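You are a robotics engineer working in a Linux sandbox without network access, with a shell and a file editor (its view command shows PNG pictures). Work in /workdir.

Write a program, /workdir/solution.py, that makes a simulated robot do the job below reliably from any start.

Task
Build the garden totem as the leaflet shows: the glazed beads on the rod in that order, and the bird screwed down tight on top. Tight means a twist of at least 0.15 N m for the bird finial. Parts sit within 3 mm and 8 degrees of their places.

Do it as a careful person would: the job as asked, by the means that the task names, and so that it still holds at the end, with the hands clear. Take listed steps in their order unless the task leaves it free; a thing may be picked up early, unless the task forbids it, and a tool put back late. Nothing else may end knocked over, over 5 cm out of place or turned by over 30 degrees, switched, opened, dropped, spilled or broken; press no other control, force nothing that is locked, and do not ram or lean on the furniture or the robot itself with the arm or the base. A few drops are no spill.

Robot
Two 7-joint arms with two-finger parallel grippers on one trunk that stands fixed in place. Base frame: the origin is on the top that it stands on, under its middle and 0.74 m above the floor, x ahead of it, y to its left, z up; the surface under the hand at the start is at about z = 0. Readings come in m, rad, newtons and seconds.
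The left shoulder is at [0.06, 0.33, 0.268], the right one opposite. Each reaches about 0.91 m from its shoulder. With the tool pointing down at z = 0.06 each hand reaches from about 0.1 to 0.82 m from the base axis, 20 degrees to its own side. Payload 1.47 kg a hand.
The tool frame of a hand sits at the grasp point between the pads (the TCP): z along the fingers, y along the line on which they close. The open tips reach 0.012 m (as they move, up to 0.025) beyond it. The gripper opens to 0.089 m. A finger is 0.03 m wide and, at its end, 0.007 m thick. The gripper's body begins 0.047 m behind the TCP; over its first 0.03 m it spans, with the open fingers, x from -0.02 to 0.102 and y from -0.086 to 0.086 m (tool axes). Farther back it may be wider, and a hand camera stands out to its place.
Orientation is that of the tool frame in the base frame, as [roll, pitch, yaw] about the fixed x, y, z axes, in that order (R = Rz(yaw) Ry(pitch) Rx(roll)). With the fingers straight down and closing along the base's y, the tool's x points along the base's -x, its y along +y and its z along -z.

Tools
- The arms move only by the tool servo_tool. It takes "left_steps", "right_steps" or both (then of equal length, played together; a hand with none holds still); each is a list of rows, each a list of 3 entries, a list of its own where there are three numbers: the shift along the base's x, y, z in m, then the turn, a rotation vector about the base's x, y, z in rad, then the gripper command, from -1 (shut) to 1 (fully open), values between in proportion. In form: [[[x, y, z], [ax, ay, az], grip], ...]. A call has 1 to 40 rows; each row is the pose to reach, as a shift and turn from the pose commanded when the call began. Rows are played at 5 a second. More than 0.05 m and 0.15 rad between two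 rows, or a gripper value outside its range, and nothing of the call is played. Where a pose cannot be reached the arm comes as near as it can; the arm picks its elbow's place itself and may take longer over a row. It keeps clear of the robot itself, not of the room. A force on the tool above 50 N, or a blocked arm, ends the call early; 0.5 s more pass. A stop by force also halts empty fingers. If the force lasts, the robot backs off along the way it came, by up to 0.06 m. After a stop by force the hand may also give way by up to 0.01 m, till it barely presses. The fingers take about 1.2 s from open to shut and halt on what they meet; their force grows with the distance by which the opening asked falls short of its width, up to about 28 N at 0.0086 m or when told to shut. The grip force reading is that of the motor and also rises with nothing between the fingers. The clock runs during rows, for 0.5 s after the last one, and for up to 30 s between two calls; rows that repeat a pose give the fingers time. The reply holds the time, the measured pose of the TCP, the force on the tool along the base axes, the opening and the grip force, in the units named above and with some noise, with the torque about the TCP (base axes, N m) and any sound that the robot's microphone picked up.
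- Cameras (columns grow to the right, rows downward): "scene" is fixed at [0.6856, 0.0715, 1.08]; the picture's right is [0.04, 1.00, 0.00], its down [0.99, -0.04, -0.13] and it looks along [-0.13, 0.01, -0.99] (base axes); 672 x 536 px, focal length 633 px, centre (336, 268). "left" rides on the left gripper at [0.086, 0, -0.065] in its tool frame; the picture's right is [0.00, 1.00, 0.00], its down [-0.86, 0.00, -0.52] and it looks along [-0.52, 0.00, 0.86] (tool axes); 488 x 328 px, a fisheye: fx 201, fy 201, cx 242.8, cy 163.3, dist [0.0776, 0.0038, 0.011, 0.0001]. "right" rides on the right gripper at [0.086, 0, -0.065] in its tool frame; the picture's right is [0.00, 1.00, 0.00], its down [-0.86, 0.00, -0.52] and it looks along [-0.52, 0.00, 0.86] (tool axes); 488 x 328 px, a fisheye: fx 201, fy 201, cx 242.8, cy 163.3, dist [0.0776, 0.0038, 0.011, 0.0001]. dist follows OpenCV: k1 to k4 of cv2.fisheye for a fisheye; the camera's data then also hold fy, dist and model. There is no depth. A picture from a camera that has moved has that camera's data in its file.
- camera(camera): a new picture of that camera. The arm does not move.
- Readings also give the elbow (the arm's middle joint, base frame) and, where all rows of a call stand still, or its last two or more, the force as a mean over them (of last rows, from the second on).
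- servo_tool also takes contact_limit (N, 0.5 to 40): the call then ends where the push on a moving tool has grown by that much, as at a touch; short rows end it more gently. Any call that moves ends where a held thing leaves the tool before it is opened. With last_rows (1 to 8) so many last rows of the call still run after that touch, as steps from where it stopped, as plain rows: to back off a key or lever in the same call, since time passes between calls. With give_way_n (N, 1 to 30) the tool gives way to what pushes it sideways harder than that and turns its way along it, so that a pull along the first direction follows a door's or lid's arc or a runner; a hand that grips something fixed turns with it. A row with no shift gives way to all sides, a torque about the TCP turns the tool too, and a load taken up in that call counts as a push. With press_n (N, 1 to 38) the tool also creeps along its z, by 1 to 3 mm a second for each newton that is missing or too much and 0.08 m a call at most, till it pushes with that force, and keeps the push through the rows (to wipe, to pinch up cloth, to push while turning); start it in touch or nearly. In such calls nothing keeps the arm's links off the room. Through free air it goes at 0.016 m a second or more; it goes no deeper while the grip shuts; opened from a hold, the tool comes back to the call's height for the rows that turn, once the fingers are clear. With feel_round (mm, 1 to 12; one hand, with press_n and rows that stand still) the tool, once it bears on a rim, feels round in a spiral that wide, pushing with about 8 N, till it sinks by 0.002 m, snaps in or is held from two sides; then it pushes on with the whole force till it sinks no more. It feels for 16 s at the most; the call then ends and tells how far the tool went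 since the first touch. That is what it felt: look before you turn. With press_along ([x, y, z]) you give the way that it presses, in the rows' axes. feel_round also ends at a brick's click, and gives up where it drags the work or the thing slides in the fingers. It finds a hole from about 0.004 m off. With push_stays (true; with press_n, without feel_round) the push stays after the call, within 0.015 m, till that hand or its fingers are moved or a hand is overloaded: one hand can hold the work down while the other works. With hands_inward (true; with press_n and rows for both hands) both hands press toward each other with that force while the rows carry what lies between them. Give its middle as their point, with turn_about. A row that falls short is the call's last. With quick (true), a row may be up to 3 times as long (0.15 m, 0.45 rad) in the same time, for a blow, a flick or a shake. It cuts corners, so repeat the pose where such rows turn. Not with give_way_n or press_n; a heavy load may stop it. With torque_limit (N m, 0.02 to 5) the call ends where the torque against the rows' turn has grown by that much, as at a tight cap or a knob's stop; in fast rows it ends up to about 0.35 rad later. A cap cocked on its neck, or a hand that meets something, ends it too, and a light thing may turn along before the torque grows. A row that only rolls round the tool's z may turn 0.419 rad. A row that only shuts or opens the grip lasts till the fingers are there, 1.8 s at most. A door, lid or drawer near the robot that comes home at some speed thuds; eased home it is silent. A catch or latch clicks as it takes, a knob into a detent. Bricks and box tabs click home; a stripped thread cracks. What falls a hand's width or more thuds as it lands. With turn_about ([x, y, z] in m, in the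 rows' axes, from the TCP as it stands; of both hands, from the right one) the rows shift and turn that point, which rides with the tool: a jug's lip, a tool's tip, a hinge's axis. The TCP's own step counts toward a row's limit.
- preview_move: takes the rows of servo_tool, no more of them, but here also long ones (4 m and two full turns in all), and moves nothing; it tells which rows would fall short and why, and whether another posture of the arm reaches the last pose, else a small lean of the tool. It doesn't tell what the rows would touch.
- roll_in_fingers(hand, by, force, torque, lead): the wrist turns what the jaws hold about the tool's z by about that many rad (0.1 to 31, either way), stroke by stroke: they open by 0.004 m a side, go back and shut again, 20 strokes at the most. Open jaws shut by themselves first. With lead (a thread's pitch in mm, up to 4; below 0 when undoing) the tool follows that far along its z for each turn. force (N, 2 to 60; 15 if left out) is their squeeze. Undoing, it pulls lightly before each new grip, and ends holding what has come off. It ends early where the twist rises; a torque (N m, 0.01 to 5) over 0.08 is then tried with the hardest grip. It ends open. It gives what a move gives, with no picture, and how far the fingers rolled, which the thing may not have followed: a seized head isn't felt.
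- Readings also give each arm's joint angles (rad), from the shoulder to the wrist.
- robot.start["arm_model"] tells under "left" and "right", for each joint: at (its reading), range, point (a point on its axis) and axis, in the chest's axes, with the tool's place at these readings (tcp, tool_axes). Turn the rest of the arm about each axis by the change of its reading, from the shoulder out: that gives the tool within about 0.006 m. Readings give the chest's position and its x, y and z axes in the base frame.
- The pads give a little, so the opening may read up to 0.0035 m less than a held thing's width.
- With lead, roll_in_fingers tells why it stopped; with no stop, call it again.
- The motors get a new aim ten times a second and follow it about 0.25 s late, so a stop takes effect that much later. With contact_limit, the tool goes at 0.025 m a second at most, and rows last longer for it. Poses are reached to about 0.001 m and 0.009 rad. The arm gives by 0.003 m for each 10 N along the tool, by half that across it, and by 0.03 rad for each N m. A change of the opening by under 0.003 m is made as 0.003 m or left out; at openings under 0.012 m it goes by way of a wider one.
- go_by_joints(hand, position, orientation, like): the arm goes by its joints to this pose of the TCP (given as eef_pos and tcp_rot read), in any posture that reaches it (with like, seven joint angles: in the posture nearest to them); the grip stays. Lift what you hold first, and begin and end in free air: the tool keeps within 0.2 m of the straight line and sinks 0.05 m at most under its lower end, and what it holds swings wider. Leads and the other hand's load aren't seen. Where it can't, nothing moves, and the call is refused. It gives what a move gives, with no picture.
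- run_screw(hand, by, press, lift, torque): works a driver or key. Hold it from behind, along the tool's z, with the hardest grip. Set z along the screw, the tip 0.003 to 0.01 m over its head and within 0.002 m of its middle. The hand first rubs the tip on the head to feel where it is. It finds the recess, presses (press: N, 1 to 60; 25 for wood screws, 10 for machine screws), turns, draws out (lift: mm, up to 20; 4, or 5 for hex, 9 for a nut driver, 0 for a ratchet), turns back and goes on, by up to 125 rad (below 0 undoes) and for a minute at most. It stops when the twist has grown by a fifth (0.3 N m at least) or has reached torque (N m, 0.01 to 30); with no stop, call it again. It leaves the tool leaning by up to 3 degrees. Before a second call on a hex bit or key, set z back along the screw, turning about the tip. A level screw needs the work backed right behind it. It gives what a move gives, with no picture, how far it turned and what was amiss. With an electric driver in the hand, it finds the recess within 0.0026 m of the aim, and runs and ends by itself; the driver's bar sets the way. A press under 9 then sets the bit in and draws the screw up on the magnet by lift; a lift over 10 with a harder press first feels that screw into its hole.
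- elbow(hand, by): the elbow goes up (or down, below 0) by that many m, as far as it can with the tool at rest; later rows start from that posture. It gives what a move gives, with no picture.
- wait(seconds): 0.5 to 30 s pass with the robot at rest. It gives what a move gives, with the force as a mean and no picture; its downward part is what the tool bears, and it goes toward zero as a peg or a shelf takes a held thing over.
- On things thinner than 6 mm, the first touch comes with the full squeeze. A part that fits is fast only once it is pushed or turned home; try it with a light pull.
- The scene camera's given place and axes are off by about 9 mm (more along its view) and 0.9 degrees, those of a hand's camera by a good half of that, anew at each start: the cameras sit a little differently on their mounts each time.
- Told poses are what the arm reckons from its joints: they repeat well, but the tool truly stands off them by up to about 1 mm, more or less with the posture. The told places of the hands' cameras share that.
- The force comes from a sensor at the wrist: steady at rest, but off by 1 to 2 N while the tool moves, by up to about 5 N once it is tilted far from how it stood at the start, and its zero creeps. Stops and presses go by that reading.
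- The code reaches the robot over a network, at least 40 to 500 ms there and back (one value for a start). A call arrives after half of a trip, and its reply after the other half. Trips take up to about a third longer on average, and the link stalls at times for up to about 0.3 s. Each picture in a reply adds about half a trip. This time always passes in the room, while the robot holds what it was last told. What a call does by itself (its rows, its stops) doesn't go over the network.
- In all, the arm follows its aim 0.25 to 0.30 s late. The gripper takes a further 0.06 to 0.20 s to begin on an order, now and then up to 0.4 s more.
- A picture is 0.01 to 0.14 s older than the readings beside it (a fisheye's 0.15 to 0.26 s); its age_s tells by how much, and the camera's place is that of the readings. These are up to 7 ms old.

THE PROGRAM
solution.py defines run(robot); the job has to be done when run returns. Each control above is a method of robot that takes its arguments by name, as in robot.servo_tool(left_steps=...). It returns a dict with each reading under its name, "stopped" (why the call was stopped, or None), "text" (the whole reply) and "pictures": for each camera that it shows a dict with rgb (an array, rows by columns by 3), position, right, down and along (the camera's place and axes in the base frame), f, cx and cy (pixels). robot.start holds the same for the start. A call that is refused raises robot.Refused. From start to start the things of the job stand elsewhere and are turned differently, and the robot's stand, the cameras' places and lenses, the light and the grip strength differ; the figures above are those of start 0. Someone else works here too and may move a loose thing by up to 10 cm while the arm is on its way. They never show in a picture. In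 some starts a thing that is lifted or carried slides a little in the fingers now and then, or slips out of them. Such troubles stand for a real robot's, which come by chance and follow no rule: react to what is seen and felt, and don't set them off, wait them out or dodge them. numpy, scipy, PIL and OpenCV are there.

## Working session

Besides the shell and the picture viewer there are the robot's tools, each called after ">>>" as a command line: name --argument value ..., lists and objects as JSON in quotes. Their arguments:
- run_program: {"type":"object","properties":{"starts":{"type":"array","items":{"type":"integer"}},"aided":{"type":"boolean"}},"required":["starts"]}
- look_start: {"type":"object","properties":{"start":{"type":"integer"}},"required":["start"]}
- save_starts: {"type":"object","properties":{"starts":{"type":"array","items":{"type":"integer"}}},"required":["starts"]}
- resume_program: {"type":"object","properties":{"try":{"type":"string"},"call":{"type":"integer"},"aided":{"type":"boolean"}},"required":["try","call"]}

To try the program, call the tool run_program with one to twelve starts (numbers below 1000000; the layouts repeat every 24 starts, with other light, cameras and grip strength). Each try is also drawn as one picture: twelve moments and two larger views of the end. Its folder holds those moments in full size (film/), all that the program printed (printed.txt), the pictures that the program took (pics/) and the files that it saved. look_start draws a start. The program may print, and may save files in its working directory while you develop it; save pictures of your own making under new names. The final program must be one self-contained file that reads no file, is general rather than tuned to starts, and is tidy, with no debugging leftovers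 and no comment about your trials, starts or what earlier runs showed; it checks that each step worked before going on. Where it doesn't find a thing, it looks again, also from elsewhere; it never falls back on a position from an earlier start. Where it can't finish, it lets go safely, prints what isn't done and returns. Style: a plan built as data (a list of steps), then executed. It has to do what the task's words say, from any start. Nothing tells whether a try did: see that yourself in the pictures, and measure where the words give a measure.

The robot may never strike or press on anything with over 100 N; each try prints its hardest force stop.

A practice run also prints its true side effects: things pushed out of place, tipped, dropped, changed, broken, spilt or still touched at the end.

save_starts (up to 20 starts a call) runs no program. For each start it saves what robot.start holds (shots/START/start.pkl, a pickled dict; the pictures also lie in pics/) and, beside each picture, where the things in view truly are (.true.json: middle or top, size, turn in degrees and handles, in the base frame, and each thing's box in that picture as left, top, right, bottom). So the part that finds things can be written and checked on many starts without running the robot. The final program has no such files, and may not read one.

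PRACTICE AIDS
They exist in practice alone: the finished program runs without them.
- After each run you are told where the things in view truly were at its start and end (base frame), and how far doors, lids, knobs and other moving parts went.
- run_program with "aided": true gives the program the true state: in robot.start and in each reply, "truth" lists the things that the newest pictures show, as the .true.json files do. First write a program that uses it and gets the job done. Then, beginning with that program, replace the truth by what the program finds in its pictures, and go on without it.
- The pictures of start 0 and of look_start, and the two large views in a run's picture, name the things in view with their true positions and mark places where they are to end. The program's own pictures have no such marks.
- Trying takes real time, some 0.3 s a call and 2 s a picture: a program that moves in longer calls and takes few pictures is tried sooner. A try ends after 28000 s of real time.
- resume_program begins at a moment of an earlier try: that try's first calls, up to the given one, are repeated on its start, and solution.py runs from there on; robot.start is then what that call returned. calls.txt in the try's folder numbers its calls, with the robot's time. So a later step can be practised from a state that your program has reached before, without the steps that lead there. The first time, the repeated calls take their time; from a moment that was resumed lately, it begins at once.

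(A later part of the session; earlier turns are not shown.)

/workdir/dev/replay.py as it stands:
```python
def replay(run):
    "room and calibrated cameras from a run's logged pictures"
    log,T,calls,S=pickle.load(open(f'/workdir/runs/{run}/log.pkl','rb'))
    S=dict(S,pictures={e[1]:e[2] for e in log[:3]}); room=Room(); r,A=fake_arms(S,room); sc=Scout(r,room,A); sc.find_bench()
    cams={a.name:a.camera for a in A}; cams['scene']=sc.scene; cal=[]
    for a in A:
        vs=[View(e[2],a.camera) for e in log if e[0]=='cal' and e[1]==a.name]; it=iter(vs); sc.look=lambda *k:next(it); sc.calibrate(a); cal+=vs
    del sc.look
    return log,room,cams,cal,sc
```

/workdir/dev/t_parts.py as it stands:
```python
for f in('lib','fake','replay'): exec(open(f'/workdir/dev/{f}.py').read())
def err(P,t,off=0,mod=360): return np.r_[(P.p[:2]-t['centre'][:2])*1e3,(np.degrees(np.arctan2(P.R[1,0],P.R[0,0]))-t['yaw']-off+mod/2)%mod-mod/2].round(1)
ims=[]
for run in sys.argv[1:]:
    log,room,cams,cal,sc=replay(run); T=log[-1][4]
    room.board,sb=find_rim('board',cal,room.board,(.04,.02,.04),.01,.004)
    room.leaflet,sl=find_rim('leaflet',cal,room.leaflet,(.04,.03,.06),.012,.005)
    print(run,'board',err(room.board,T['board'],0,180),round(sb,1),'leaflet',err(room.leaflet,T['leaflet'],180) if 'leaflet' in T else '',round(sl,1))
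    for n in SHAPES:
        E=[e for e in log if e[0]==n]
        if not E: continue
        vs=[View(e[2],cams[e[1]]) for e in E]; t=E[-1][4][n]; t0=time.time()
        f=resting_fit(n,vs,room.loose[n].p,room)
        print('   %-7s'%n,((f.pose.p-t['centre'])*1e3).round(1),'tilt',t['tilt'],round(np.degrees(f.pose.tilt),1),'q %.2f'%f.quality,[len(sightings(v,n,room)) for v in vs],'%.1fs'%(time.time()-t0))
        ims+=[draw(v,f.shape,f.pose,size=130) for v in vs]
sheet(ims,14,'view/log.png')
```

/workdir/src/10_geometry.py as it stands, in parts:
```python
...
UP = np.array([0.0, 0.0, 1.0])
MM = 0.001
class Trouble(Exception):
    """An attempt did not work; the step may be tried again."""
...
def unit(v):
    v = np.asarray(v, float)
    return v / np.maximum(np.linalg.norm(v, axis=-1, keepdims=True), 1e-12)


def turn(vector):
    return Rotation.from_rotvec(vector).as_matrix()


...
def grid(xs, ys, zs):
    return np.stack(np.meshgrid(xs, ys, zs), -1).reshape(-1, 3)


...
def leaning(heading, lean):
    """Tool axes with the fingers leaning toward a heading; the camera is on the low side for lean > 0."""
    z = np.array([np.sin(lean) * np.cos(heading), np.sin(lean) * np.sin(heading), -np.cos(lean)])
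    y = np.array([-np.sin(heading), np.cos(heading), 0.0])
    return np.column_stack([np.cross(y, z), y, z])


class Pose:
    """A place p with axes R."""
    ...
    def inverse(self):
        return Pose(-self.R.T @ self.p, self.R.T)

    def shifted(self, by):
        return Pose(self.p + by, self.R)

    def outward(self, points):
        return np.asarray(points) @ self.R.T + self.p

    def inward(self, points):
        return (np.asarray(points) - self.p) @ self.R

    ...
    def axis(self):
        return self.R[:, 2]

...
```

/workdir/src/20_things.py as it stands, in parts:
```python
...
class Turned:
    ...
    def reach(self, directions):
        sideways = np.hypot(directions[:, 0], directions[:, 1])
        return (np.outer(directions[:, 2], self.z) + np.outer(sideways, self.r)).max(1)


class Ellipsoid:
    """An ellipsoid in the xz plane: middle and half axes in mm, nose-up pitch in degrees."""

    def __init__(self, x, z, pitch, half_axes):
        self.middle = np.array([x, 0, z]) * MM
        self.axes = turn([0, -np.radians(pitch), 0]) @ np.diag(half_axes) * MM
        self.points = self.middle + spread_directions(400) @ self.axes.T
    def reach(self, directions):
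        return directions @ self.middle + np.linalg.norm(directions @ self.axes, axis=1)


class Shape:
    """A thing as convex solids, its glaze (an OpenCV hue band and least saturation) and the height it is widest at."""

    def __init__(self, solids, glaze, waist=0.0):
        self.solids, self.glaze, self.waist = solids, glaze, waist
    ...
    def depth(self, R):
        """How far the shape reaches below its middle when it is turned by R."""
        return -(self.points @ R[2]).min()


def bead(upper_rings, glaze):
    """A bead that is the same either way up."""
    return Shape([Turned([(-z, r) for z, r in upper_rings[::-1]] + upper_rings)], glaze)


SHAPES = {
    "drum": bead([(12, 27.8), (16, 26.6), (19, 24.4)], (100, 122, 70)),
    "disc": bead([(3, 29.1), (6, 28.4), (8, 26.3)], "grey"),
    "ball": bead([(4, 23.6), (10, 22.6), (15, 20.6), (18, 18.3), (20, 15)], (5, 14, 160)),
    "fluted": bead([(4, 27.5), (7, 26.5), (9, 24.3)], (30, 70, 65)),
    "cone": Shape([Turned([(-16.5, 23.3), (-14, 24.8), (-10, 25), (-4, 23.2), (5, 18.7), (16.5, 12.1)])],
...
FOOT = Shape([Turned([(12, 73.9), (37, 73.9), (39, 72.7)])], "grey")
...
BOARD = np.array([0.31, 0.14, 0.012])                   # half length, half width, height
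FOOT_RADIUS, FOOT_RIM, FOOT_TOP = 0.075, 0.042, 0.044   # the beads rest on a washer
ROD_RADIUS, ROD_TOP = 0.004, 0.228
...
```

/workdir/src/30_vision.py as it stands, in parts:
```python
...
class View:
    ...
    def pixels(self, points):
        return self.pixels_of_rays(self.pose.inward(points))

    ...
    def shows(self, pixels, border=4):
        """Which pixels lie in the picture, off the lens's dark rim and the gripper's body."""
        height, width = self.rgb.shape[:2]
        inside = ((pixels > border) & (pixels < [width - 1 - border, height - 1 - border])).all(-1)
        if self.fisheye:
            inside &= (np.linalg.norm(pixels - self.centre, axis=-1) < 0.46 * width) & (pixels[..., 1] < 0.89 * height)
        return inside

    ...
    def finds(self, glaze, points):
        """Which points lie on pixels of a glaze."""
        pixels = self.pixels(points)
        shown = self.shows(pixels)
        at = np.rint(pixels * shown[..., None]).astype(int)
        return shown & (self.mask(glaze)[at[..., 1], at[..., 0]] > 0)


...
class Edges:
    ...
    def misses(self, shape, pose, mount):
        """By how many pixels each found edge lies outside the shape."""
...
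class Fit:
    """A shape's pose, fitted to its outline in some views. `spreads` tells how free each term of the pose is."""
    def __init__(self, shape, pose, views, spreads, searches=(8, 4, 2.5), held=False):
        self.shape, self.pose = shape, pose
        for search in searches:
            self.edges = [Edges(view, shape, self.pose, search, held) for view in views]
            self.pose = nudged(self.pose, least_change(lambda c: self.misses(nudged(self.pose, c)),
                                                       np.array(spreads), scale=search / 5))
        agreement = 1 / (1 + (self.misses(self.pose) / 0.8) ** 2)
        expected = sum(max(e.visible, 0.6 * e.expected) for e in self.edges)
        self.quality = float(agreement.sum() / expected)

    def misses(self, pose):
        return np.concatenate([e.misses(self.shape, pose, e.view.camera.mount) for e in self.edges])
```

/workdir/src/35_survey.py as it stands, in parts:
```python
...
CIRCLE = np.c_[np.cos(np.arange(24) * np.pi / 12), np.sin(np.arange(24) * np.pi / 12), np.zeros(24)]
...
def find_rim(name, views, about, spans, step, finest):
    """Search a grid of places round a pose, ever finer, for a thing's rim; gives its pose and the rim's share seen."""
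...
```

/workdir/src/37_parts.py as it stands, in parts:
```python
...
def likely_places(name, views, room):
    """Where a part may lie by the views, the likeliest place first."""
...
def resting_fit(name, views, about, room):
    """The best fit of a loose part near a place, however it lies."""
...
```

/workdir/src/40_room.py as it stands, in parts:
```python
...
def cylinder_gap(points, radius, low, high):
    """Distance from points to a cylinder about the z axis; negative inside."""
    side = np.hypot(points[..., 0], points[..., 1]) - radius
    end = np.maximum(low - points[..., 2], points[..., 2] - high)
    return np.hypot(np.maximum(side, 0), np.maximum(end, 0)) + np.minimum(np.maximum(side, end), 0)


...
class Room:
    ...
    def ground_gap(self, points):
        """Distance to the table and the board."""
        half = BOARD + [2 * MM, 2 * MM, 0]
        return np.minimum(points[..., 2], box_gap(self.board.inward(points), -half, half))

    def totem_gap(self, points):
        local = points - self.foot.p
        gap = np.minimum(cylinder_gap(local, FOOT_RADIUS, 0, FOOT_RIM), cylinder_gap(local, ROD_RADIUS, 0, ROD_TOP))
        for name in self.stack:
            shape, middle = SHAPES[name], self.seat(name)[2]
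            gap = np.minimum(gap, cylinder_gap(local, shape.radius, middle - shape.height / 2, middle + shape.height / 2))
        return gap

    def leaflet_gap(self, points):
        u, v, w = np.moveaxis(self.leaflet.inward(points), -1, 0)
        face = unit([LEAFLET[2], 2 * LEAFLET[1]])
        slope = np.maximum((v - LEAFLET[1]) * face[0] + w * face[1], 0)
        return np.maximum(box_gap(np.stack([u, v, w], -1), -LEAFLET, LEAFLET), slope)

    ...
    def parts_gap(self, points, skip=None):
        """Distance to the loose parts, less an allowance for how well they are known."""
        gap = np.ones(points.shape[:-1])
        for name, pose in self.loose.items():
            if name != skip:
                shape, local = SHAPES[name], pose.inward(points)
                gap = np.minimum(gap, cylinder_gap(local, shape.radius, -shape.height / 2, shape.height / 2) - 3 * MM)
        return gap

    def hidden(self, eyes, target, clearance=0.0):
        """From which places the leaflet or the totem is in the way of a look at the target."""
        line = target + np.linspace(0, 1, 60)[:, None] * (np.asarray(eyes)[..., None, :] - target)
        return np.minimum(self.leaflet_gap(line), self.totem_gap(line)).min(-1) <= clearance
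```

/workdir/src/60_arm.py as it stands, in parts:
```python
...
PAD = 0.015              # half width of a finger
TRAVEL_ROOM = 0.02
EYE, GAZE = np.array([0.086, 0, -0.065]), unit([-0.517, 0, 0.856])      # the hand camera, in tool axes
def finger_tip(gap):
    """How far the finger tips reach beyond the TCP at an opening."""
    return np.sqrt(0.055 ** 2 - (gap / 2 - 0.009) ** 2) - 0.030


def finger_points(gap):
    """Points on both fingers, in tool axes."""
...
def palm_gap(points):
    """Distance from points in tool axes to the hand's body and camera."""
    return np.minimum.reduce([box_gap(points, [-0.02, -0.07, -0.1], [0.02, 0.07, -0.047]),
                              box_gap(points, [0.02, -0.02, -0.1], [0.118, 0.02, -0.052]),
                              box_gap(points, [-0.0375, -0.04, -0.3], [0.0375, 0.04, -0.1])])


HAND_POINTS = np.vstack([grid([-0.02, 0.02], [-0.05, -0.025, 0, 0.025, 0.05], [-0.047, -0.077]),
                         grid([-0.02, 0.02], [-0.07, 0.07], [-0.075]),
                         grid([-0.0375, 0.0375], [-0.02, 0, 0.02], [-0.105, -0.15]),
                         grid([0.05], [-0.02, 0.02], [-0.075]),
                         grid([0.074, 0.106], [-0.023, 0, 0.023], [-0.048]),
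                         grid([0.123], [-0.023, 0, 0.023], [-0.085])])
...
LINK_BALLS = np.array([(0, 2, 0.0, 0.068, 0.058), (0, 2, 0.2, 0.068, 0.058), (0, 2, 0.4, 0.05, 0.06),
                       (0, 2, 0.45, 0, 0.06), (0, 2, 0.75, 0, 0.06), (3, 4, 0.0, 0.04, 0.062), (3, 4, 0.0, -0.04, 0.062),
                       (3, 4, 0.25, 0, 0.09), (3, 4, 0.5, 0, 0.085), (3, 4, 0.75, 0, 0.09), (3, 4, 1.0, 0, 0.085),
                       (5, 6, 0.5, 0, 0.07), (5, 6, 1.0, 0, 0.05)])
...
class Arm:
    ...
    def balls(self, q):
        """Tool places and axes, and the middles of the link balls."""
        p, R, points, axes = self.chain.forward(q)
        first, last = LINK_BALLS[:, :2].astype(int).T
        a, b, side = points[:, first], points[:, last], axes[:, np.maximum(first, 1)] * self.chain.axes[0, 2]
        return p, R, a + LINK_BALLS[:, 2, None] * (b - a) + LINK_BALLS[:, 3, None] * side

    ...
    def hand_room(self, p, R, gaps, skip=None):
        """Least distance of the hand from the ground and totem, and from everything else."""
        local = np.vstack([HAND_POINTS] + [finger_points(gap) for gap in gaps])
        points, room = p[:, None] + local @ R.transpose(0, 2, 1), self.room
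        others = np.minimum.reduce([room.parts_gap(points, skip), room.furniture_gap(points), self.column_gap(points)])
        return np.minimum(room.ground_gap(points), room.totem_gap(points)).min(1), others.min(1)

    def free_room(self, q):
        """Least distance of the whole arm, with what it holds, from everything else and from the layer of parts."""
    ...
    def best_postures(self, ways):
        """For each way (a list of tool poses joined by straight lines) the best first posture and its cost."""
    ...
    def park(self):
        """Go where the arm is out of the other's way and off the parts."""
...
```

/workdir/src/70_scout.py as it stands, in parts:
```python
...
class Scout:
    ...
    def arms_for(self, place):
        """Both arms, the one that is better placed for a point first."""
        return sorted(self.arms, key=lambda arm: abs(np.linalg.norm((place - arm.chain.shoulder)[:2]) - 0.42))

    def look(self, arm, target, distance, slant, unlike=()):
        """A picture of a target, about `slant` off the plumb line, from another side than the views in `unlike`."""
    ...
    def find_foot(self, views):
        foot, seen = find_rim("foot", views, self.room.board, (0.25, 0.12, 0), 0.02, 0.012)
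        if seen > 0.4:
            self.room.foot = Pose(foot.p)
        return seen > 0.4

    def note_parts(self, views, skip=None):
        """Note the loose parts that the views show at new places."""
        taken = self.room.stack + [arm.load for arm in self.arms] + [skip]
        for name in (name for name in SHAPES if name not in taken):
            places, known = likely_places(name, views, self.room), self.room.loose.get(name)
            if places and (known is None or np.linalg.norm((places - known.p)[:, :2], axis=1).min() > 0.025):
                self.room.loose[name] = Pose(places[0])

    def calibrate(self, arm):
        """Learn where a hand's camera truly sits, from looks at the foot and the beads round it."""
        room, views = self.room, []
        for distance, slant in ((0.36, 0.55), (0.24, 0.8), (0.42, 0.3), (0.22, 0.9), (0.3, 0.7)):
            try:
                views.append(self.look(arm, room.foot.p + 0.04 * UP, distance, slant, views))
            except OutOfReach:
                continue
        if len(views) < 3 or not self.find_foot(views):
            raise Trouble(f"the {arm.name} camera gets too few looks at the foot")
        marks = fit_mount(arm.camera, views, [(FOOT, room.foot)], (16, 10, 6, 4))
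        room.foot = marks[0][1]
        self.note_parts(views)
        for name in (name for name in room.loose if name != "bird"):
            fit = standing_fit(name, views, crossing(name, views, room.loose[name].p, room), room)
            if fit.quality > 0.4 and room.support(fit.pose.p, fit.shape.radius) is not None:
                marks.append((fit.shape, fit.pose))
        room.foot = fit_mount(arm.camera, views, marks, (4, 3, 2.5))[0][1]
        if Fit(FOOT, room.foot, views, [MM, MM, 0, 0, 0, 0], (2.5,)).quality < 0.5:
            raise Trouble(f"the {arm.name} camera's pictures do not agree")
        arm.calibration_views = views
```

View /workdir/view/log.png

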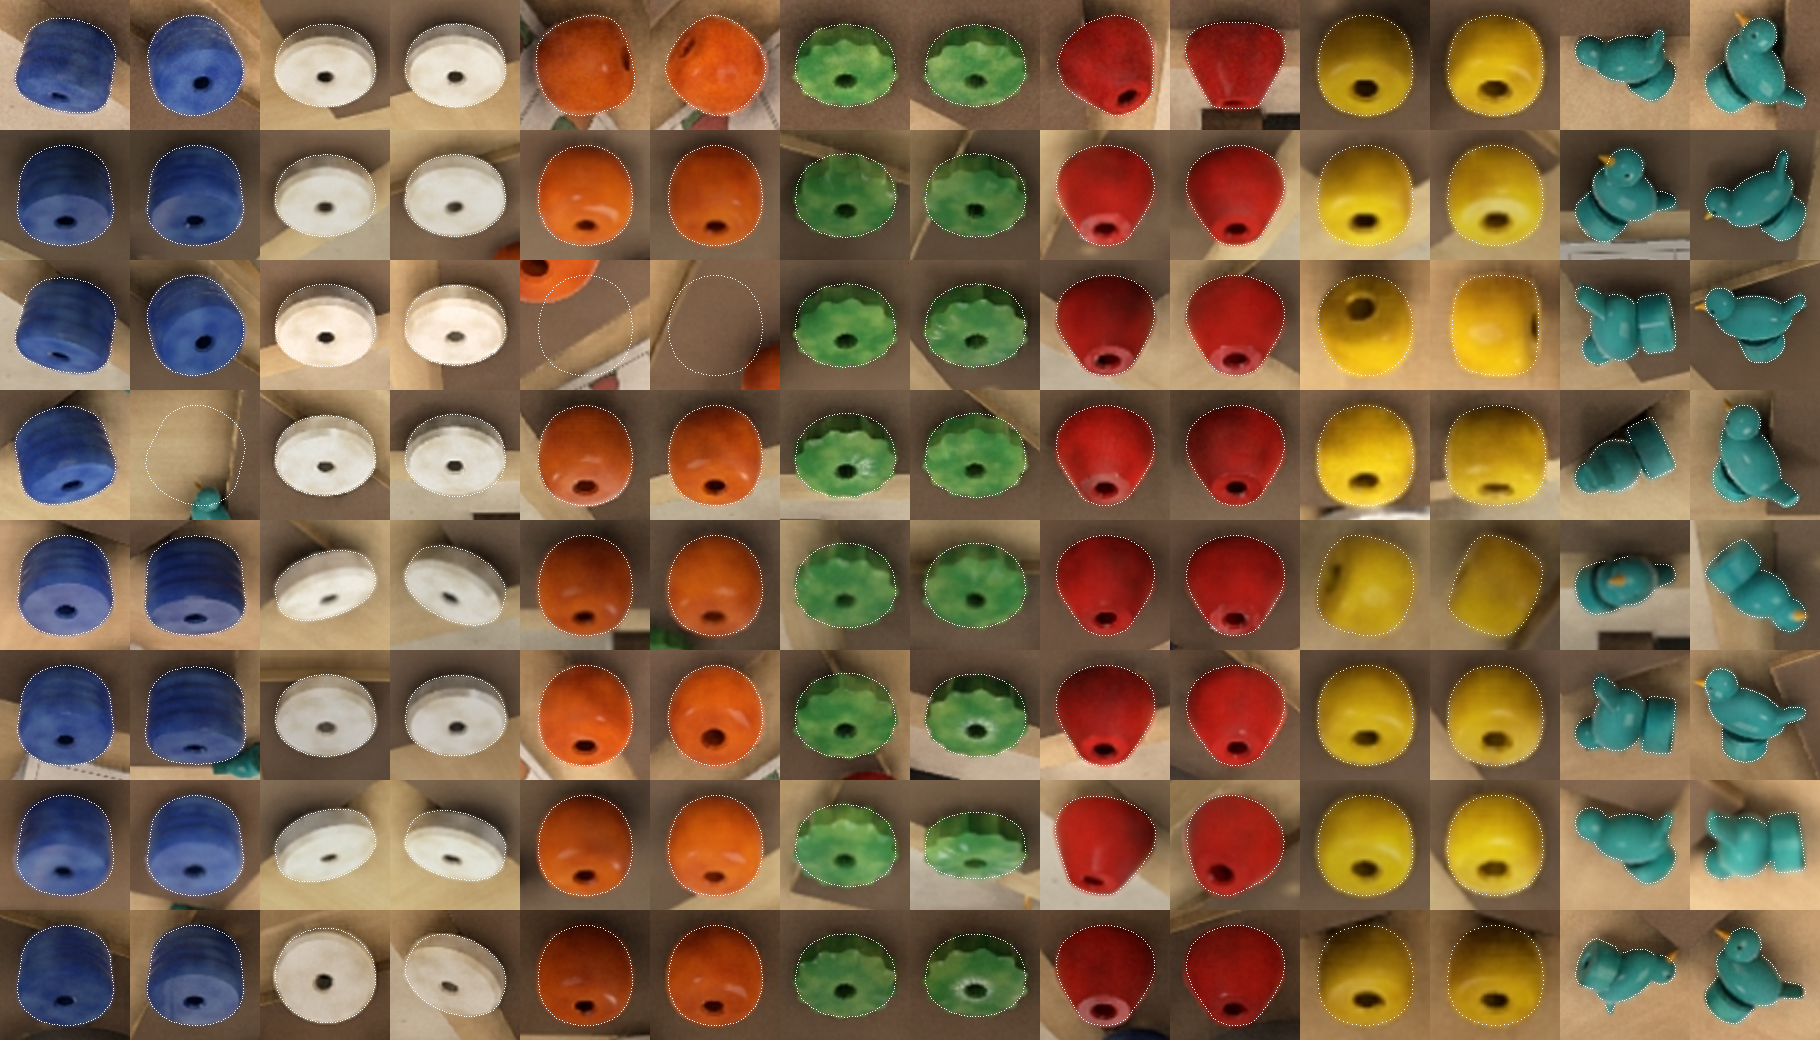

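```bash
cd /workdir && python3 - <<'EOF'
p='/workdir/src/20_things.py'; s=open(p).read()
s=s.replace('''        return (np.outer(directions[:, 2], self.z) + np.outer(sideways, self.r)).max(1)
''','''        return (np.outer(directions[:, 2], self.z) + np.outer(sideways, self.r)).max(1)

    def gap(self, points):
        sideways, z = np.hypot(points[..., 0], points[..., 1]), points[..., 2]
        gap = np.maximum(self.z[0] - z, z - self.z[-1])
        for z0, r0, (out, up) in zip(self.z, self.r, unit(np.c_[np.diff(self.z), -np.diff(self.r)])):
            gap = np.maximum(gap, out * (sideways - r0) + up * (z - z0))
        return gap
''')
s=s.replace('''        return directions @ self.middle + np.linalg.norm(directions @ self.axes, axis=1)
''','''        return directions @ self.middle + np.linalg.norm(directions @ self.axes, axis=1)

    def gap(self, points):
        local, half_axes = points - self.middle, np.linalg.norm(self.axes, axis=0)
        return np.maximum((np.linalg.norm(local @ np.linalg.inv(self.axes).T, axis=-1) - 1) * half_axes.min(),
                          np.linalg.norm(local, axis=-1) - half_axes.max())
''')
s=s.replace('''        return -(self.points @ R[2]).min()
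''','''        return -(self.points @ R[2]).min()

    def gap(self, points):
        """At least how far points in the shape's own axes are from it."""
        gap = np.linalg.norm(points, axis=-1) - self.bound
        near = gap < 0.03
        gap[near] = np.maximum(gap[near], np.minimum.reduce([solid.gap(points[near]) for solid in self.solids]))
        return gap
''')
open(p,'w').write(s)
p='/workdir/src/40_room.py'; s=open(p).read()
s=s.replace('''            shape, middle = SHAPES[name], self.seat(name)[2]
            gap = np.minimum(gap, cylinder_gap(local, shape.radius, middle - shape.height / 2, middle + shape.height / 2))
''','''            shape, local = SHAPES[name], points - self.seat(name)
            gap = np.minimum(gap, cylinder_gap(local, shape.radius, -0.03, 0.037) if name == "bird" else shape.gap(local))
''')
s=s.replace('''                shape, local = SHAPES[name], pose.inward(points)
                gap = np.minimum(gap, cylinder_gap(local, shape.radius, -shape.height / 2, shape.height / 2) - 3 * MM)
''','''                gap = np.minimum(gap, SHAPES[name].gap(pose.inward(points)) - 3 * MM)
''')
s=s.replace("half = BOARD + [2 * MM, 2 * MM, 0]","half = BOARD + [3 * MM, 3 * MM, 0]")
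open(p,'w').write(s)
p='/workdir/src/30_vision.py'; s=open(p).read()
s=s.replace('''        agreement = 1 / (1 + (self.misses(self.pose) / 0.8) ** 2)
        expected = sum(max(e.visible, 0.6 * e.expected) for e in self.edges)
        self.quality = float(agreement.sum() / expected)
''','''        agreed = np.array([(1 / (1 + (e.misses(shape, self.pose, e.view.camera.mount) / 0.8) ** 2)).sum()
                           for e in self.edges])
        expected = np.array([max(e.visible, 0.6 * e.expected, 1) for e in self.edges])
        self.quality, self.worst = agreed.sum() / expected.sum(), (agreed / expected).min()
''')
open(p,'w').write(s)

p='/workdir/src/70_scout.py'; s=open(p).read()
a=s.index("    def note_parts("); b=s.index("    def calibrate(")
s=s[:a]+'''    def note_parts(self, views):
        """Note the loose parts that are new in the views, or gone from their places and seen elsewhere."""
        room = self.room
        for name in set(SHAPES) - set(room.stack) - {arm.load for arm in self.arms}:
            if name in room.loose:
                points = room.loose[name].p + 0.012 * CIRCLE
                clear = [view for view in views
                         if view.shows(view.pixels(points)).all() and not room.hidden(view.pose.p, points[0])]
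                if not clear or any(view.finds(SHAPES[name].glaze, points).mean() > 0.3 for view in clear):
                    continue
            places = likely_places(name, views, room)
            if places:
                room.loose[name] = Pose(places[0])

'''+s[b:]
s=s.replace('''        arm.calibration_views = views
''','''        return views

    def survey(self):
        """Calibrate both hand cameras, and find the board and the leaflet exactly."""
        room = self.room
        for arm in sorted(self.arms, key=lambda arm: np.linalg.norm(arm.pose.p - room.foot.p)):
            arm.park()
        self.note_parts([self.scene.view()])
        views = [view for arm in self.arms for view in self.calibrate(arm)]
        room.board = find_rim("board", views, room.board, (0.04, 0.02, 0.04), 0.01, 0.004)[0]
        room.leaflet = find_rim("leaflet", views, room.leaflet, (0.04, 0.03, 0.06), 0.012, 0.005)[0]
        room.leaflet_doubt = 0.01

    def look_by_any(self, target, distance, slant, unlike=()):
        for arm in self.arms_for(target):
            try:
                return self.look(arm, target, distance, slant, unlike)
            except OutOfReach:
                continue

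    def search(self, name):
        """Places to try for a part: where it was seen last, then what ever more looks over the bench show."""
        room = self.room
        if name in room.loose:
            yield room.loose[name].p
        for arm in self.arms:
            arm.park()
        yield from likely_places(name, [self.scene.view()], room)[:2]
        for x, y in ((-0.2, 0), (0.2, 0), (-0.45, 0), (0.45, 0), (0, -0.12), (-0.4, -0.35), (0.4, -0.35), (0, -0.5)):
            view = self.look_by_any(room.board.outward([x, y, 0]), 0.4, 0.4)
            if view:
                yield from likely_places(name, [view], room)[:2]

    def examine(self, name, place):
        """The pose of a part near a place, from close looks; also brings its neighbours up to date."""
        room, views, unseen = self.room, [], 0
        while len(views) < 4 and unseen < 2:
            view = self.look_by_any(place, 0.19, 0.85, views[-2:])
            if view is None:
                break
            views.append(view)
            self.note_parts([view])
            near = [p for p in likely_places(name, [view], room) if np.linalg.norm(p - place) < 0.15]
            place, unseen = near[0] if near else place, unseen + (not near)
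            fit = resting_fit(name, views[-2:], place, room) if len(views) > 1 else None
            if fit and fit.worst > 0.4:
                for other, pose in room.loose.items():
                    if other != name and np.linalg.norm(pose.p - place) < 0.17:
                        beside = resting_fit(other, views[-2:], pose.p, room)
                        room.loose[other] = beside.pose if beside.worst > 0.3 else pose
                return fit.pose

    def locate(self, name):
        for place in self.search(name):
            pose = self.examine(name, place)
            if pose:
                self.room.loose[name] = pose
                return pose
        raise Trouble(f"the {name} is nowhere to be seen")

    def sight_foot(self, view):
        """Take the foot's place from a view; tells whether the view shows it well enough."""
        fit = Fit(FOOT, self.room.foot, [view], [0.004, 0.004, 0, 0, 0, 0], (8, 4, 2.5))
        if fit.quality > 0.4:
            self.room.foot = fit.pose
        return fit.quality > 0.4

    def seek_foot(self, arm):
        """Look for the foot with one arm's camera, from one side after the other."""
        views = []
        for _ in range(3):
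            views.append(self.look(arm, self.room.foot.p + 0.04 * UP, 0.34, 0.6, views))
            if self.sight_foot(views[-1]) or (self.find_foot(views[-1:]) and self.sight_foot(views[-1])):
                return
        raise Trouble("the foot is not to be seen")

    def on_rod(self, name, views, headings=(0.0,)):
        """The fit of a part at its seat on the rod, if the views show it about there."""
        seat, spin = self.room.seat(name), 0.3 * (len(headings) > 1)
        fit = max((Fit(SHAPES[name], Pose(seat, turn(heading * UP)), views, [2 * MM, 2 * MM, 0.005, 0.02, 0.02, spin],
                       (10, 5, 2.5)) for heading in headings), key=lambda fit: fit.quality)
        if fit.quality > 0.3 and np.linalg.norm((fit.pose.p - seat)[:2]) < 0.006:
            return fit

    def side_views(self, name, count):
        """Pictures of a part's seat on the rod, from different sides."""
        views = []
        for _ in range(count):
            view = self.look_by_any(self.room.seat(name), 0.22, 1.1, views)
            if view is None:
                raise Trouble("there is no way to look at the totem")
            self.sight_foot(view)
            views.append(view)
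        return views
''')
open(p,'w').write(s)
EOF
cat > src/75_grasps.py <<'EOF'


# ---------------------------------------------------------------- ways to hold a part

SLACK = 0.007                       # room beside each open finger
HOVER = 0.005                       # height over the rod's top from which a part is put on
HEADINGS = np.arange(24) * np.pi / 12
LEANS = np.radians([-90, -75, -60, -45, -30, -15, 0, 15, 26, 33, 40, 50, 60, 75, 90])
PAD_MARGINS = {0.012: 0.0, 0.009: 0.3, 0.0065: 0.7, 0.0047: 1.2, 0.0036: 1.8}      # contact to pad's rim: cost
SOCKET_WIDTH, BODY_WIDTH = 0.029, 0.026


class Grasp:
    """A pose of the tool round a part. Grasps of one `family` differ only in how deep they take the part."""

    def __init__(self, part, tool, width, cost, family):
        self.part, self.tool, self.width, self.cost, self.family = part, tool, width, cost, family
        self.held = tool.inverse() @ part

    def way(self):
        """From above, at right angles to the line on which the fingers close."""
        across = self.tool.R[:, 1]
        return [self.tool.shifted(0.075 * unit(UP - across * across[2])), self.tool]


def pinches(part, point, axes, width, family):
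    """Grasps that pinch a point of a part, with the pads' low corners reaching less and less far past it."""
    R = part.R @ axes
    if R[2, 2] > -0.4 or abs(R[2, 1]) > 0.6:
        return []
    low_side = np.clip(-R[2, 0] / 0.25, -1, 1)
    return [Grasp(part, Pose(part.outward(point) - R @ [low_side * (PAD - margin), 0, finger_tip(width) - margin], R),
                  width, cost + 3 * R[2, 1] ** 2 + 1 + R[2, 2], family) for margin, cost in PAD_MARGINS.items()]


def spins(name, pose):
    """All poses that a bead looks the same in, beginning with its y axis level."""
    level = unit(np.cross(UP, pose.axis)) if abs(pose.axis[2]) < 0.9999 else pose.R[:, 1]
    R = np.column_stack([np.cross(level, pose.axis), level, pose.axis])
    flips = [R] if SHAPES[name].waist else [R, R @ turn([0, np.pi, 0])]
    return [Pose(pose.p, flip @ turn(heading * UP)) for flip in flips for heading in HEADINGS]


def waist_grasps(name, pose):
    shape = SHAPES[name]
    return [grasp for k, part in enumerate(spins(name, pose)) for lean in LEANS
            for grasp in pinches(part, shape.waist * UP, leaning(0, lean), 2 * shape.radius, (k, lean))]


def end_grasps(name, pose):
    """Grasps by the two ends, for a part that lies on its side."""
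    point, width = ([-0.009, 0, -0.006], 0.042) if name == "bird" else ([0, 0, 0], SHAPES[name].height)
    return [grasp for flip in (-1, 1) for heading in HEADINGS
            for grasp in pinches(pose, point, turn(heading * UP) @ turn([flip * np.pi / 2, 0, 0]), width,
                                 ("ends", flip, heading))]


def socket_grasps(pose):
    """Grasps of the lying bird by its socket, the camera at the socket's end, so that the body stays free."""
    grasps = []
    for roll in HEADINGS:
        for pitch in (0.0, 0.3, 0.6):
            axes = turn(roll * UP) @ leaning(0, np.pi / 2 + pitch)
            R = pose.R @ axes
            for margin, cost in ((0.009, 0.0), (0.006, 0.8)):
                contact = [-0.008 + 0.002 * pitch, 0, finger_tip(SOCKET_WIDTH) - margin + 0.003 * pitch]
                tool = Pose(pose.outward([0, 0, -0.0205]) - R @ contact, R)
                if R[2, 2] < -0.6:
                    grasps.append(Grasp(pose, tool, SOCKET_WIDTH, cost + 3 * pitch + 6 * R[2, 1] ** 2, (roll, pitch)))
    return grasps


def body_grasps(pose):
    """The two grasps of the bird from over its back, in which it is screwed on."""
    return [Grasp(pose, pose @ Pose((finger_tip(BODY_WIDTH) - 0.009) * UP, leaning(heading, 0)), BODY_WIDTH, 0.0, heading)
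            for heading in (0, np.pi)]


def tool_arrays(poses):
    return np.array([pose.p for pose in poses]), np.array([pose.R for pose in poses])


def clear_grasps(arm, name, grasps):
    """The best grasp of each family at which the hand touches nothing else."""
    best = {}
    for width in {grasp.width for grasp in grasps}:
        alike = [grasp for grasp in grasps if grasp.width == width]
        ground, others = arm.hand_room(*tool_arrays([grasp.tool for grasp in alike]), [width, width + 2 * SLACK], name)
        for grasp, below, beside in zip(alike, ground, others):
            grasp.cost += 300 * max(0.004 - below, 0) + 120 * max(0.015 - beside, 0)
            if below > 1.2 * MM and beside > 0 and grasp.cost < best.get(grasp.family, (np.inf,))[0]:
                best[grasp.family] = grasp.cost, grasp
    return [grasp for _, grasp in best.values()]


def passes_rod(arm, name, held, width):
    """Whether a bead that is held like this can go down to its seat with the hand clear of the rod and the stack."""
    room = arm.room
    seat = room.seat(name)
    tool = Pose(seat) @ held.inverse()
    rod = tool.inward(seat + np.linspace(0, ROD_TOP - seat[2], 40)[:, None] * UP)
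    hand = tool.outward(np.vstack([HAND_POINTS, finger_points(width), finger_points(width + 2 * SLACK)]))
    return tool.axis[2] < 0.15 and palm_gap(rod).min() > ROD_RADIUS + 3 * MM and room.totem_gap(hand).min() > 0.7 * MM


def over_rod(room, name, height=HOVER):
    return room.foot.p + UP * (ROD_TOP + SHAPES[name].height / 2 + height)


def rod_ways(arm, name, held, width):
    """Ways onto the rod from all sides: a place to look from, over the rod, at the seat, and away; with costs."""
    room, ways = arm.room, []
    for heading in HEADINGS:
        hover, seated = (Pose(p, turn(heading * UP)) @ held.inverse() for p in (over_rod(room, name), room.seat(name)))
        back = 0.03 * UP - 0.08 * (hover.R @ GAZE) * [1, 1, 0]
        ways.append([hover.shifted(back), hover, seated, seated.shifted(-0.08 * seated.axis)])
    beside = np.minimum(*(arm.hand_room(*tool_arrays([way[k] for way in ways]), [width + 2 * SLACK], name)[1]
                          for k in (2, 3)))
    return ways, np.where(beside > 0.005, 100 * np.maximum(0.03 - beside, 0), np.inf)


def threading_grasps(arm, name, pose):
    """The grasps of a bead in which this arm can also put it on the rod."""
    grasps, passing, costs = [], {}, {}
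    for grasp in waist_grasps(name, pose):
        key = (grasp.family[1], *np.round(grasp.held.p, 3))
        if key not in passing:
            passing[key] = passes_rod(arm, name, grasp.held, grasp.width)
        if passing[key]:
            grasps.append(grasp)
    grasps = clear_grasps(arm, name, grasps)
    for grasp in grasps:
        lean = grasp.family[1]
        if lean not in costs:
            ways, extra = rod_ways(arm, name, grasp.held, grasp.width)
            costs[lean] = (arm.best_postures(ways)[0] + extra).min()
        grasp.cost += 0.5 * costs[lean]
    return grasps


def resting_ways(arm, lay):
    """Ways to put the held part down on a free spot of the board, upright if it can be, else as it lay; with costs."""
    room, name, shape = arm.room, arm.load, SHAPES[arm.load]
    spots = room.board.outward(grid(np.arange(-0.24, 0.25, 0.04), [-0.09, -0.03, 0.03, 0.09], [BOARD[2]]))
    free = np.minimum(room.parts_gap(spots + 0.015 * UP, name), room.totem_gap(spots))
    stretch = sum(np.abs(np.linalg.norm(spots - a.chain.shoulder * [1, 1, 0], axis=1) - 0.45) for a in (arm, arm.other))
    spot_costs = 60 * np.maximum(0.11 - free, 0) + 30 * np.maximum(0.2 - room.leaflet_gap(spots), 0) + 3 * stretch
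    ways, costs = [], []
    for R, cost in ((np.eye(3), 0.0), (lay.R, 4.0)):
        tool = Pose(shape.depth(R) * UP, R) @ arm.held.inverse()
        lift = max(1.5 * MM - tool.outward(np.vstack([HAND_POINTS, finger_points(arm.width)]))[:, 2].min(), 0)
        if lift < 0.006:
            for k in np.argsort(spot_costs)[:8]:
                for heading in HEADINGS[::2]:
                    down = Pose(spots[k] + lift * UP, turn(heading * UP)) @ tool
                    ways.append([down.shifted(0.075 * UP), down])
                    costs.append(cost + spot_costs[k] + 500 * lift)
    if not ways:
        raise Trouble(f"the {name} cannot be put down as it is held")
    ground, others = arm.hand_room(*tool_arrays([way[1] for way in ways]), [arm.width + 2 * SLACK], name)
    return ways, np.where((ground > 0) & (others > 0.01), costs, np.inf)


def meeting_ways(giver):
    """Poses of the giver at which the other hand can take the bird by its body, and that hand's grasps; with costs."""
    taker, room, random = giver.other, giver.room, giver.random
    gives, takes = [], []
    while len(gives) < 400:
        place = room.board.outward(random.uniform([-0.3, -0.1, 0.13], [0.3, 0.1, 0.26]))
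        toward = place - giver.chain.shoulder
        heading = np.arctan2(toward[1], toward[0]) + random.uniform(-1.5, 1.5)
        give = Pose(place, leaning(heading, random.uniform(0.3, 1.5)) @ turn(random.uniform(-0.5, 0.5) * UP))
        take = body_grasps(give @ giver.held)[len(gives) % 2].tool
        if room.totem_gap(place[None])[0] > 0.09:
            gives.append([give, give.shifted(-0.12 * give.axis)])
            takes.append([take.shifted(-0.11 * take.axis), take])
    give_costs, postures = giver.best_postures(gives)
    take_costs, _ = taker.best_postures(takes)
    near = np.minimum.reduce([giver.free_room(postures)] + [
        np.minimum(*arm.hand_room(*tool_arrays([way[k] for way in ways]), [0.05]))
        for arm, ways in ((giver, gives), (taker, takes)) for k in (0, 1)])
    heights = np.array([way[0].p[2] for way in gives])
    return postures, np.where(near > TRAVEL_ROOM, give_costs + take_costs + 8 * heights, np.inf)


def steadying_ways(arm, gap):
    """Ways to set both finger tips on the foot's top, out of the sweep of the hand that turns the bird; with costs."""
    room, ways = arm.room, []
    for heading in HEADINGS:
        for lean in (-1.0, -1.15, -1.3):
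            R = leaning(heading, lean)
            tips = room.foot.p + (FOOT_RIM + 0.012) * UP - 0.042 * unit(R[:, 2] * [1, 1, 0])
            over = Pose(tips - R @ [-PAD, 0, finger_tip(gap)], R)
            ways.append([over.shifted(0.02 * UP - 0.08 * over.axis), over])
    costs, postures = arm.best_postures(ways)
    totem, others = arm.hand_room(*tool_arrays([way[1] for way in ways]), [gap])
    sweep = (cylinder_gap(arm.balls(postures)[2] - room.foot.p, 0.14, 0.27, 0.5) - LINK_BALLS[:, 4]).min(1)
    costs += 100 * np.maximum(0.03 - others, 0)
    return ways, postures, np.where((totem > 0.008) & (others > 0.008) & (sweep > 0.04), costs, np.inf)
EOF
```

```text
(no output)
```

```bash
cd /workdir && ls -la . src dev && cat dev/mk.sh && wc -l src/*.py
```

```text
.:
total 100
drwxr-xr-x 10 agent agent  4096 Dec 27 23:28 .
drwxr-xr-x 22 root  root   4096 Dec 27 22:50 ..
drwxr-xr-x  2 agent agent  4096 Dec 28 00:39 __pycache__
drwxr-xr-x  2 agent agent  4096 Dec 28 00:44 dev
drwxr-xr-x  2 agent agent  4096 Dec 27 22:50 pics
drwxr-xr-x 31 agent agent  4096 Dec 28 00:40 runs
drwxr-xr-x 41 agent agent  4096 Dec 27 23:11 shots
-rw-r--r--  1 agent agent 56243 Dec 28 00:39 solution.py
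drwxr-xr-x  2 agent agent  4096 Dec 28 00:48 src
drwxr-xr-x  3 agent agent  4096 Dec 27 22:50 start0
drwxr-xr-x  2 agent agent  4096 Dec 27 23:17 view

dev:
total 140
drwxr-xr-x  2 agent agent 4096 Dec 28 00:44 .
drwxr-xr-x 10 agent agent 4096 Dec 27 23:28 ..
-rw-r--r--  1 agent agent  348 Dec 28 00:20 balls.txt
-rw-r--r--  1 agent agent 1970 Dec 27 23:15 base0.py
-rw-r--r--  1 agent agent 4565 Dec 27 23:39 bundle.py
-rw-r--r--  1 agent agent 2611 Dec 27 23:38 colstats.py
-rw-r--r--  1 agent agent 3051 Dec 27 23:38 devtools.py
-rw-r--r--  1 agent agent 1280 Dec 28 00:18 exp_around.py
-rw-r--r--  1 agent agent 4087 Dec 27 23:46 exp_bird.py
-rw-r--r--  1 agent agent 1411 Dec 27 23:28 exp_calib.py
-rw-r--r--  1 agent agent 1120 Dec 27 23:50 exp_common.py
-rw-r--r--  1 agent agent 2614 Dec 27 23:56 exp_screw.py
-rw-r--r--  1 agent agent  906 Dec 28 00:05 exp_screw2.py
-rw-r--r--  1 agent agent 1162 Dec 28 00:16 exp_survey.py
-rw-r--r--  1 agent agent 2475 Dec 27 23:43 exp_thread.py
-rw-r--r--  1 agent agent 1674 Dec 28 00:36 fake.py
-rw-r--r--  1 agent agent 2862 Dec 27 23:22 fitbird.py
-rw-r--r--  1 agent agent 1233 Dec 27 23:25 kin0.py
-rw-r--r--  1 agent agent 1302 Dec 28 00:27 lib.py
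-rw-r--r--  1 agent agent 1218 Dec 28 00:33 links.py
-rw-r--r--  1 agent agent  770 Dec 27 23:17 logsheet.py
-rwxr-xr-x  1 agent agent  151 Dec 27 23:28 mk.sh
-rw-r--r--  1 agent agent  975 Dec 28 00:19 mosaic.py
-rw-r--r--  1 agent agent 1185 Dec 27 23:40 mounts.pkl
-rw-r--r--  1 agent agent  557 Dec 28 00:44 replay.py
-rw-r--r--  1 agent agent  563 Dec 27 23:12 sheet.py
-rw-r--r--  1 agent agent  797 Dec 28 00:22 t_expo.py
-rw-r--r--  1 agent agent 1021 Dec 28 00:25 t_layout.py
-rw-r--r--  1 agent agent 1116 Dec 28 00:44 t_parts.py
-rw-r--r--  1 agent agent 1465 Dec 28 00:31 t_plan0.py
-rw-r--r--  1 agent agent 1193 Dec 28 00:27 t_survey.py
-rw-r--r--  1 agent agent 1337 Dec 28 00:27 t_warm.py
-rw-r--r--  1 agent agent 1052 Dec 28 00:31 tail_cal.py
-rw-r--r--  1 agent agent 3099 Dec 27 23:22 vis0.py

src:
total 92
drwxr-xr-x  2 agent agent  4096 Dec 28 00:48 .
drwxr-xr-x 10 agent agent  4096 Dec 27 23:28 ..
-rw-r--r--  1 agent agent  2662 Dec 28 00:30 10_geometry.py
-rw-r--r--  1 agent agent  4475 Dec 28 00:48 20_things.py
-rw-r--r--  1 agent agent 10227 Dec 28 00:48 30_vision.py
-rw-r--r--  1 agent agent  2356 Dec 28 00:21 35_survey.py
-rw-r--r--  1 agent agent  5279 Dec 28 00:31 37_parts.py
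-rw-r--r--  1 agent agent  3563 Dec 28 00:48 40_room.py
-rw-r--r--  1 agent agent  3841 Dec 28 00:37 50_chain.py
-rw-r--r--  1 agent agent 15702 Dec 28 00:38 60_arm.py
-rw-r--r--  1 agent agent  9808 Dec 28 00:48 70_scout.py
-rw-r--r--  1 agent agent 10419 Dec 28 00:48 75_grasps.py
#!/bin/bash
# mk.sh tail...: build solution.py from src plus dev tails
cd /workdir; cat src/*.py "$@" > solution.py; python3 -m py_compile solution.py
   94 src/10_geometry.py
   90 src/20_things.py
  196 src/30_vision.py
   46 src/35_survey.py
  103 src/37_parts.py
   75 src/40_room.py
   71 src/50_chain.py
  297 src/60_arm.py
  189 src/70_scout.py
  199 src/75_grasps.py
 1360 total
```

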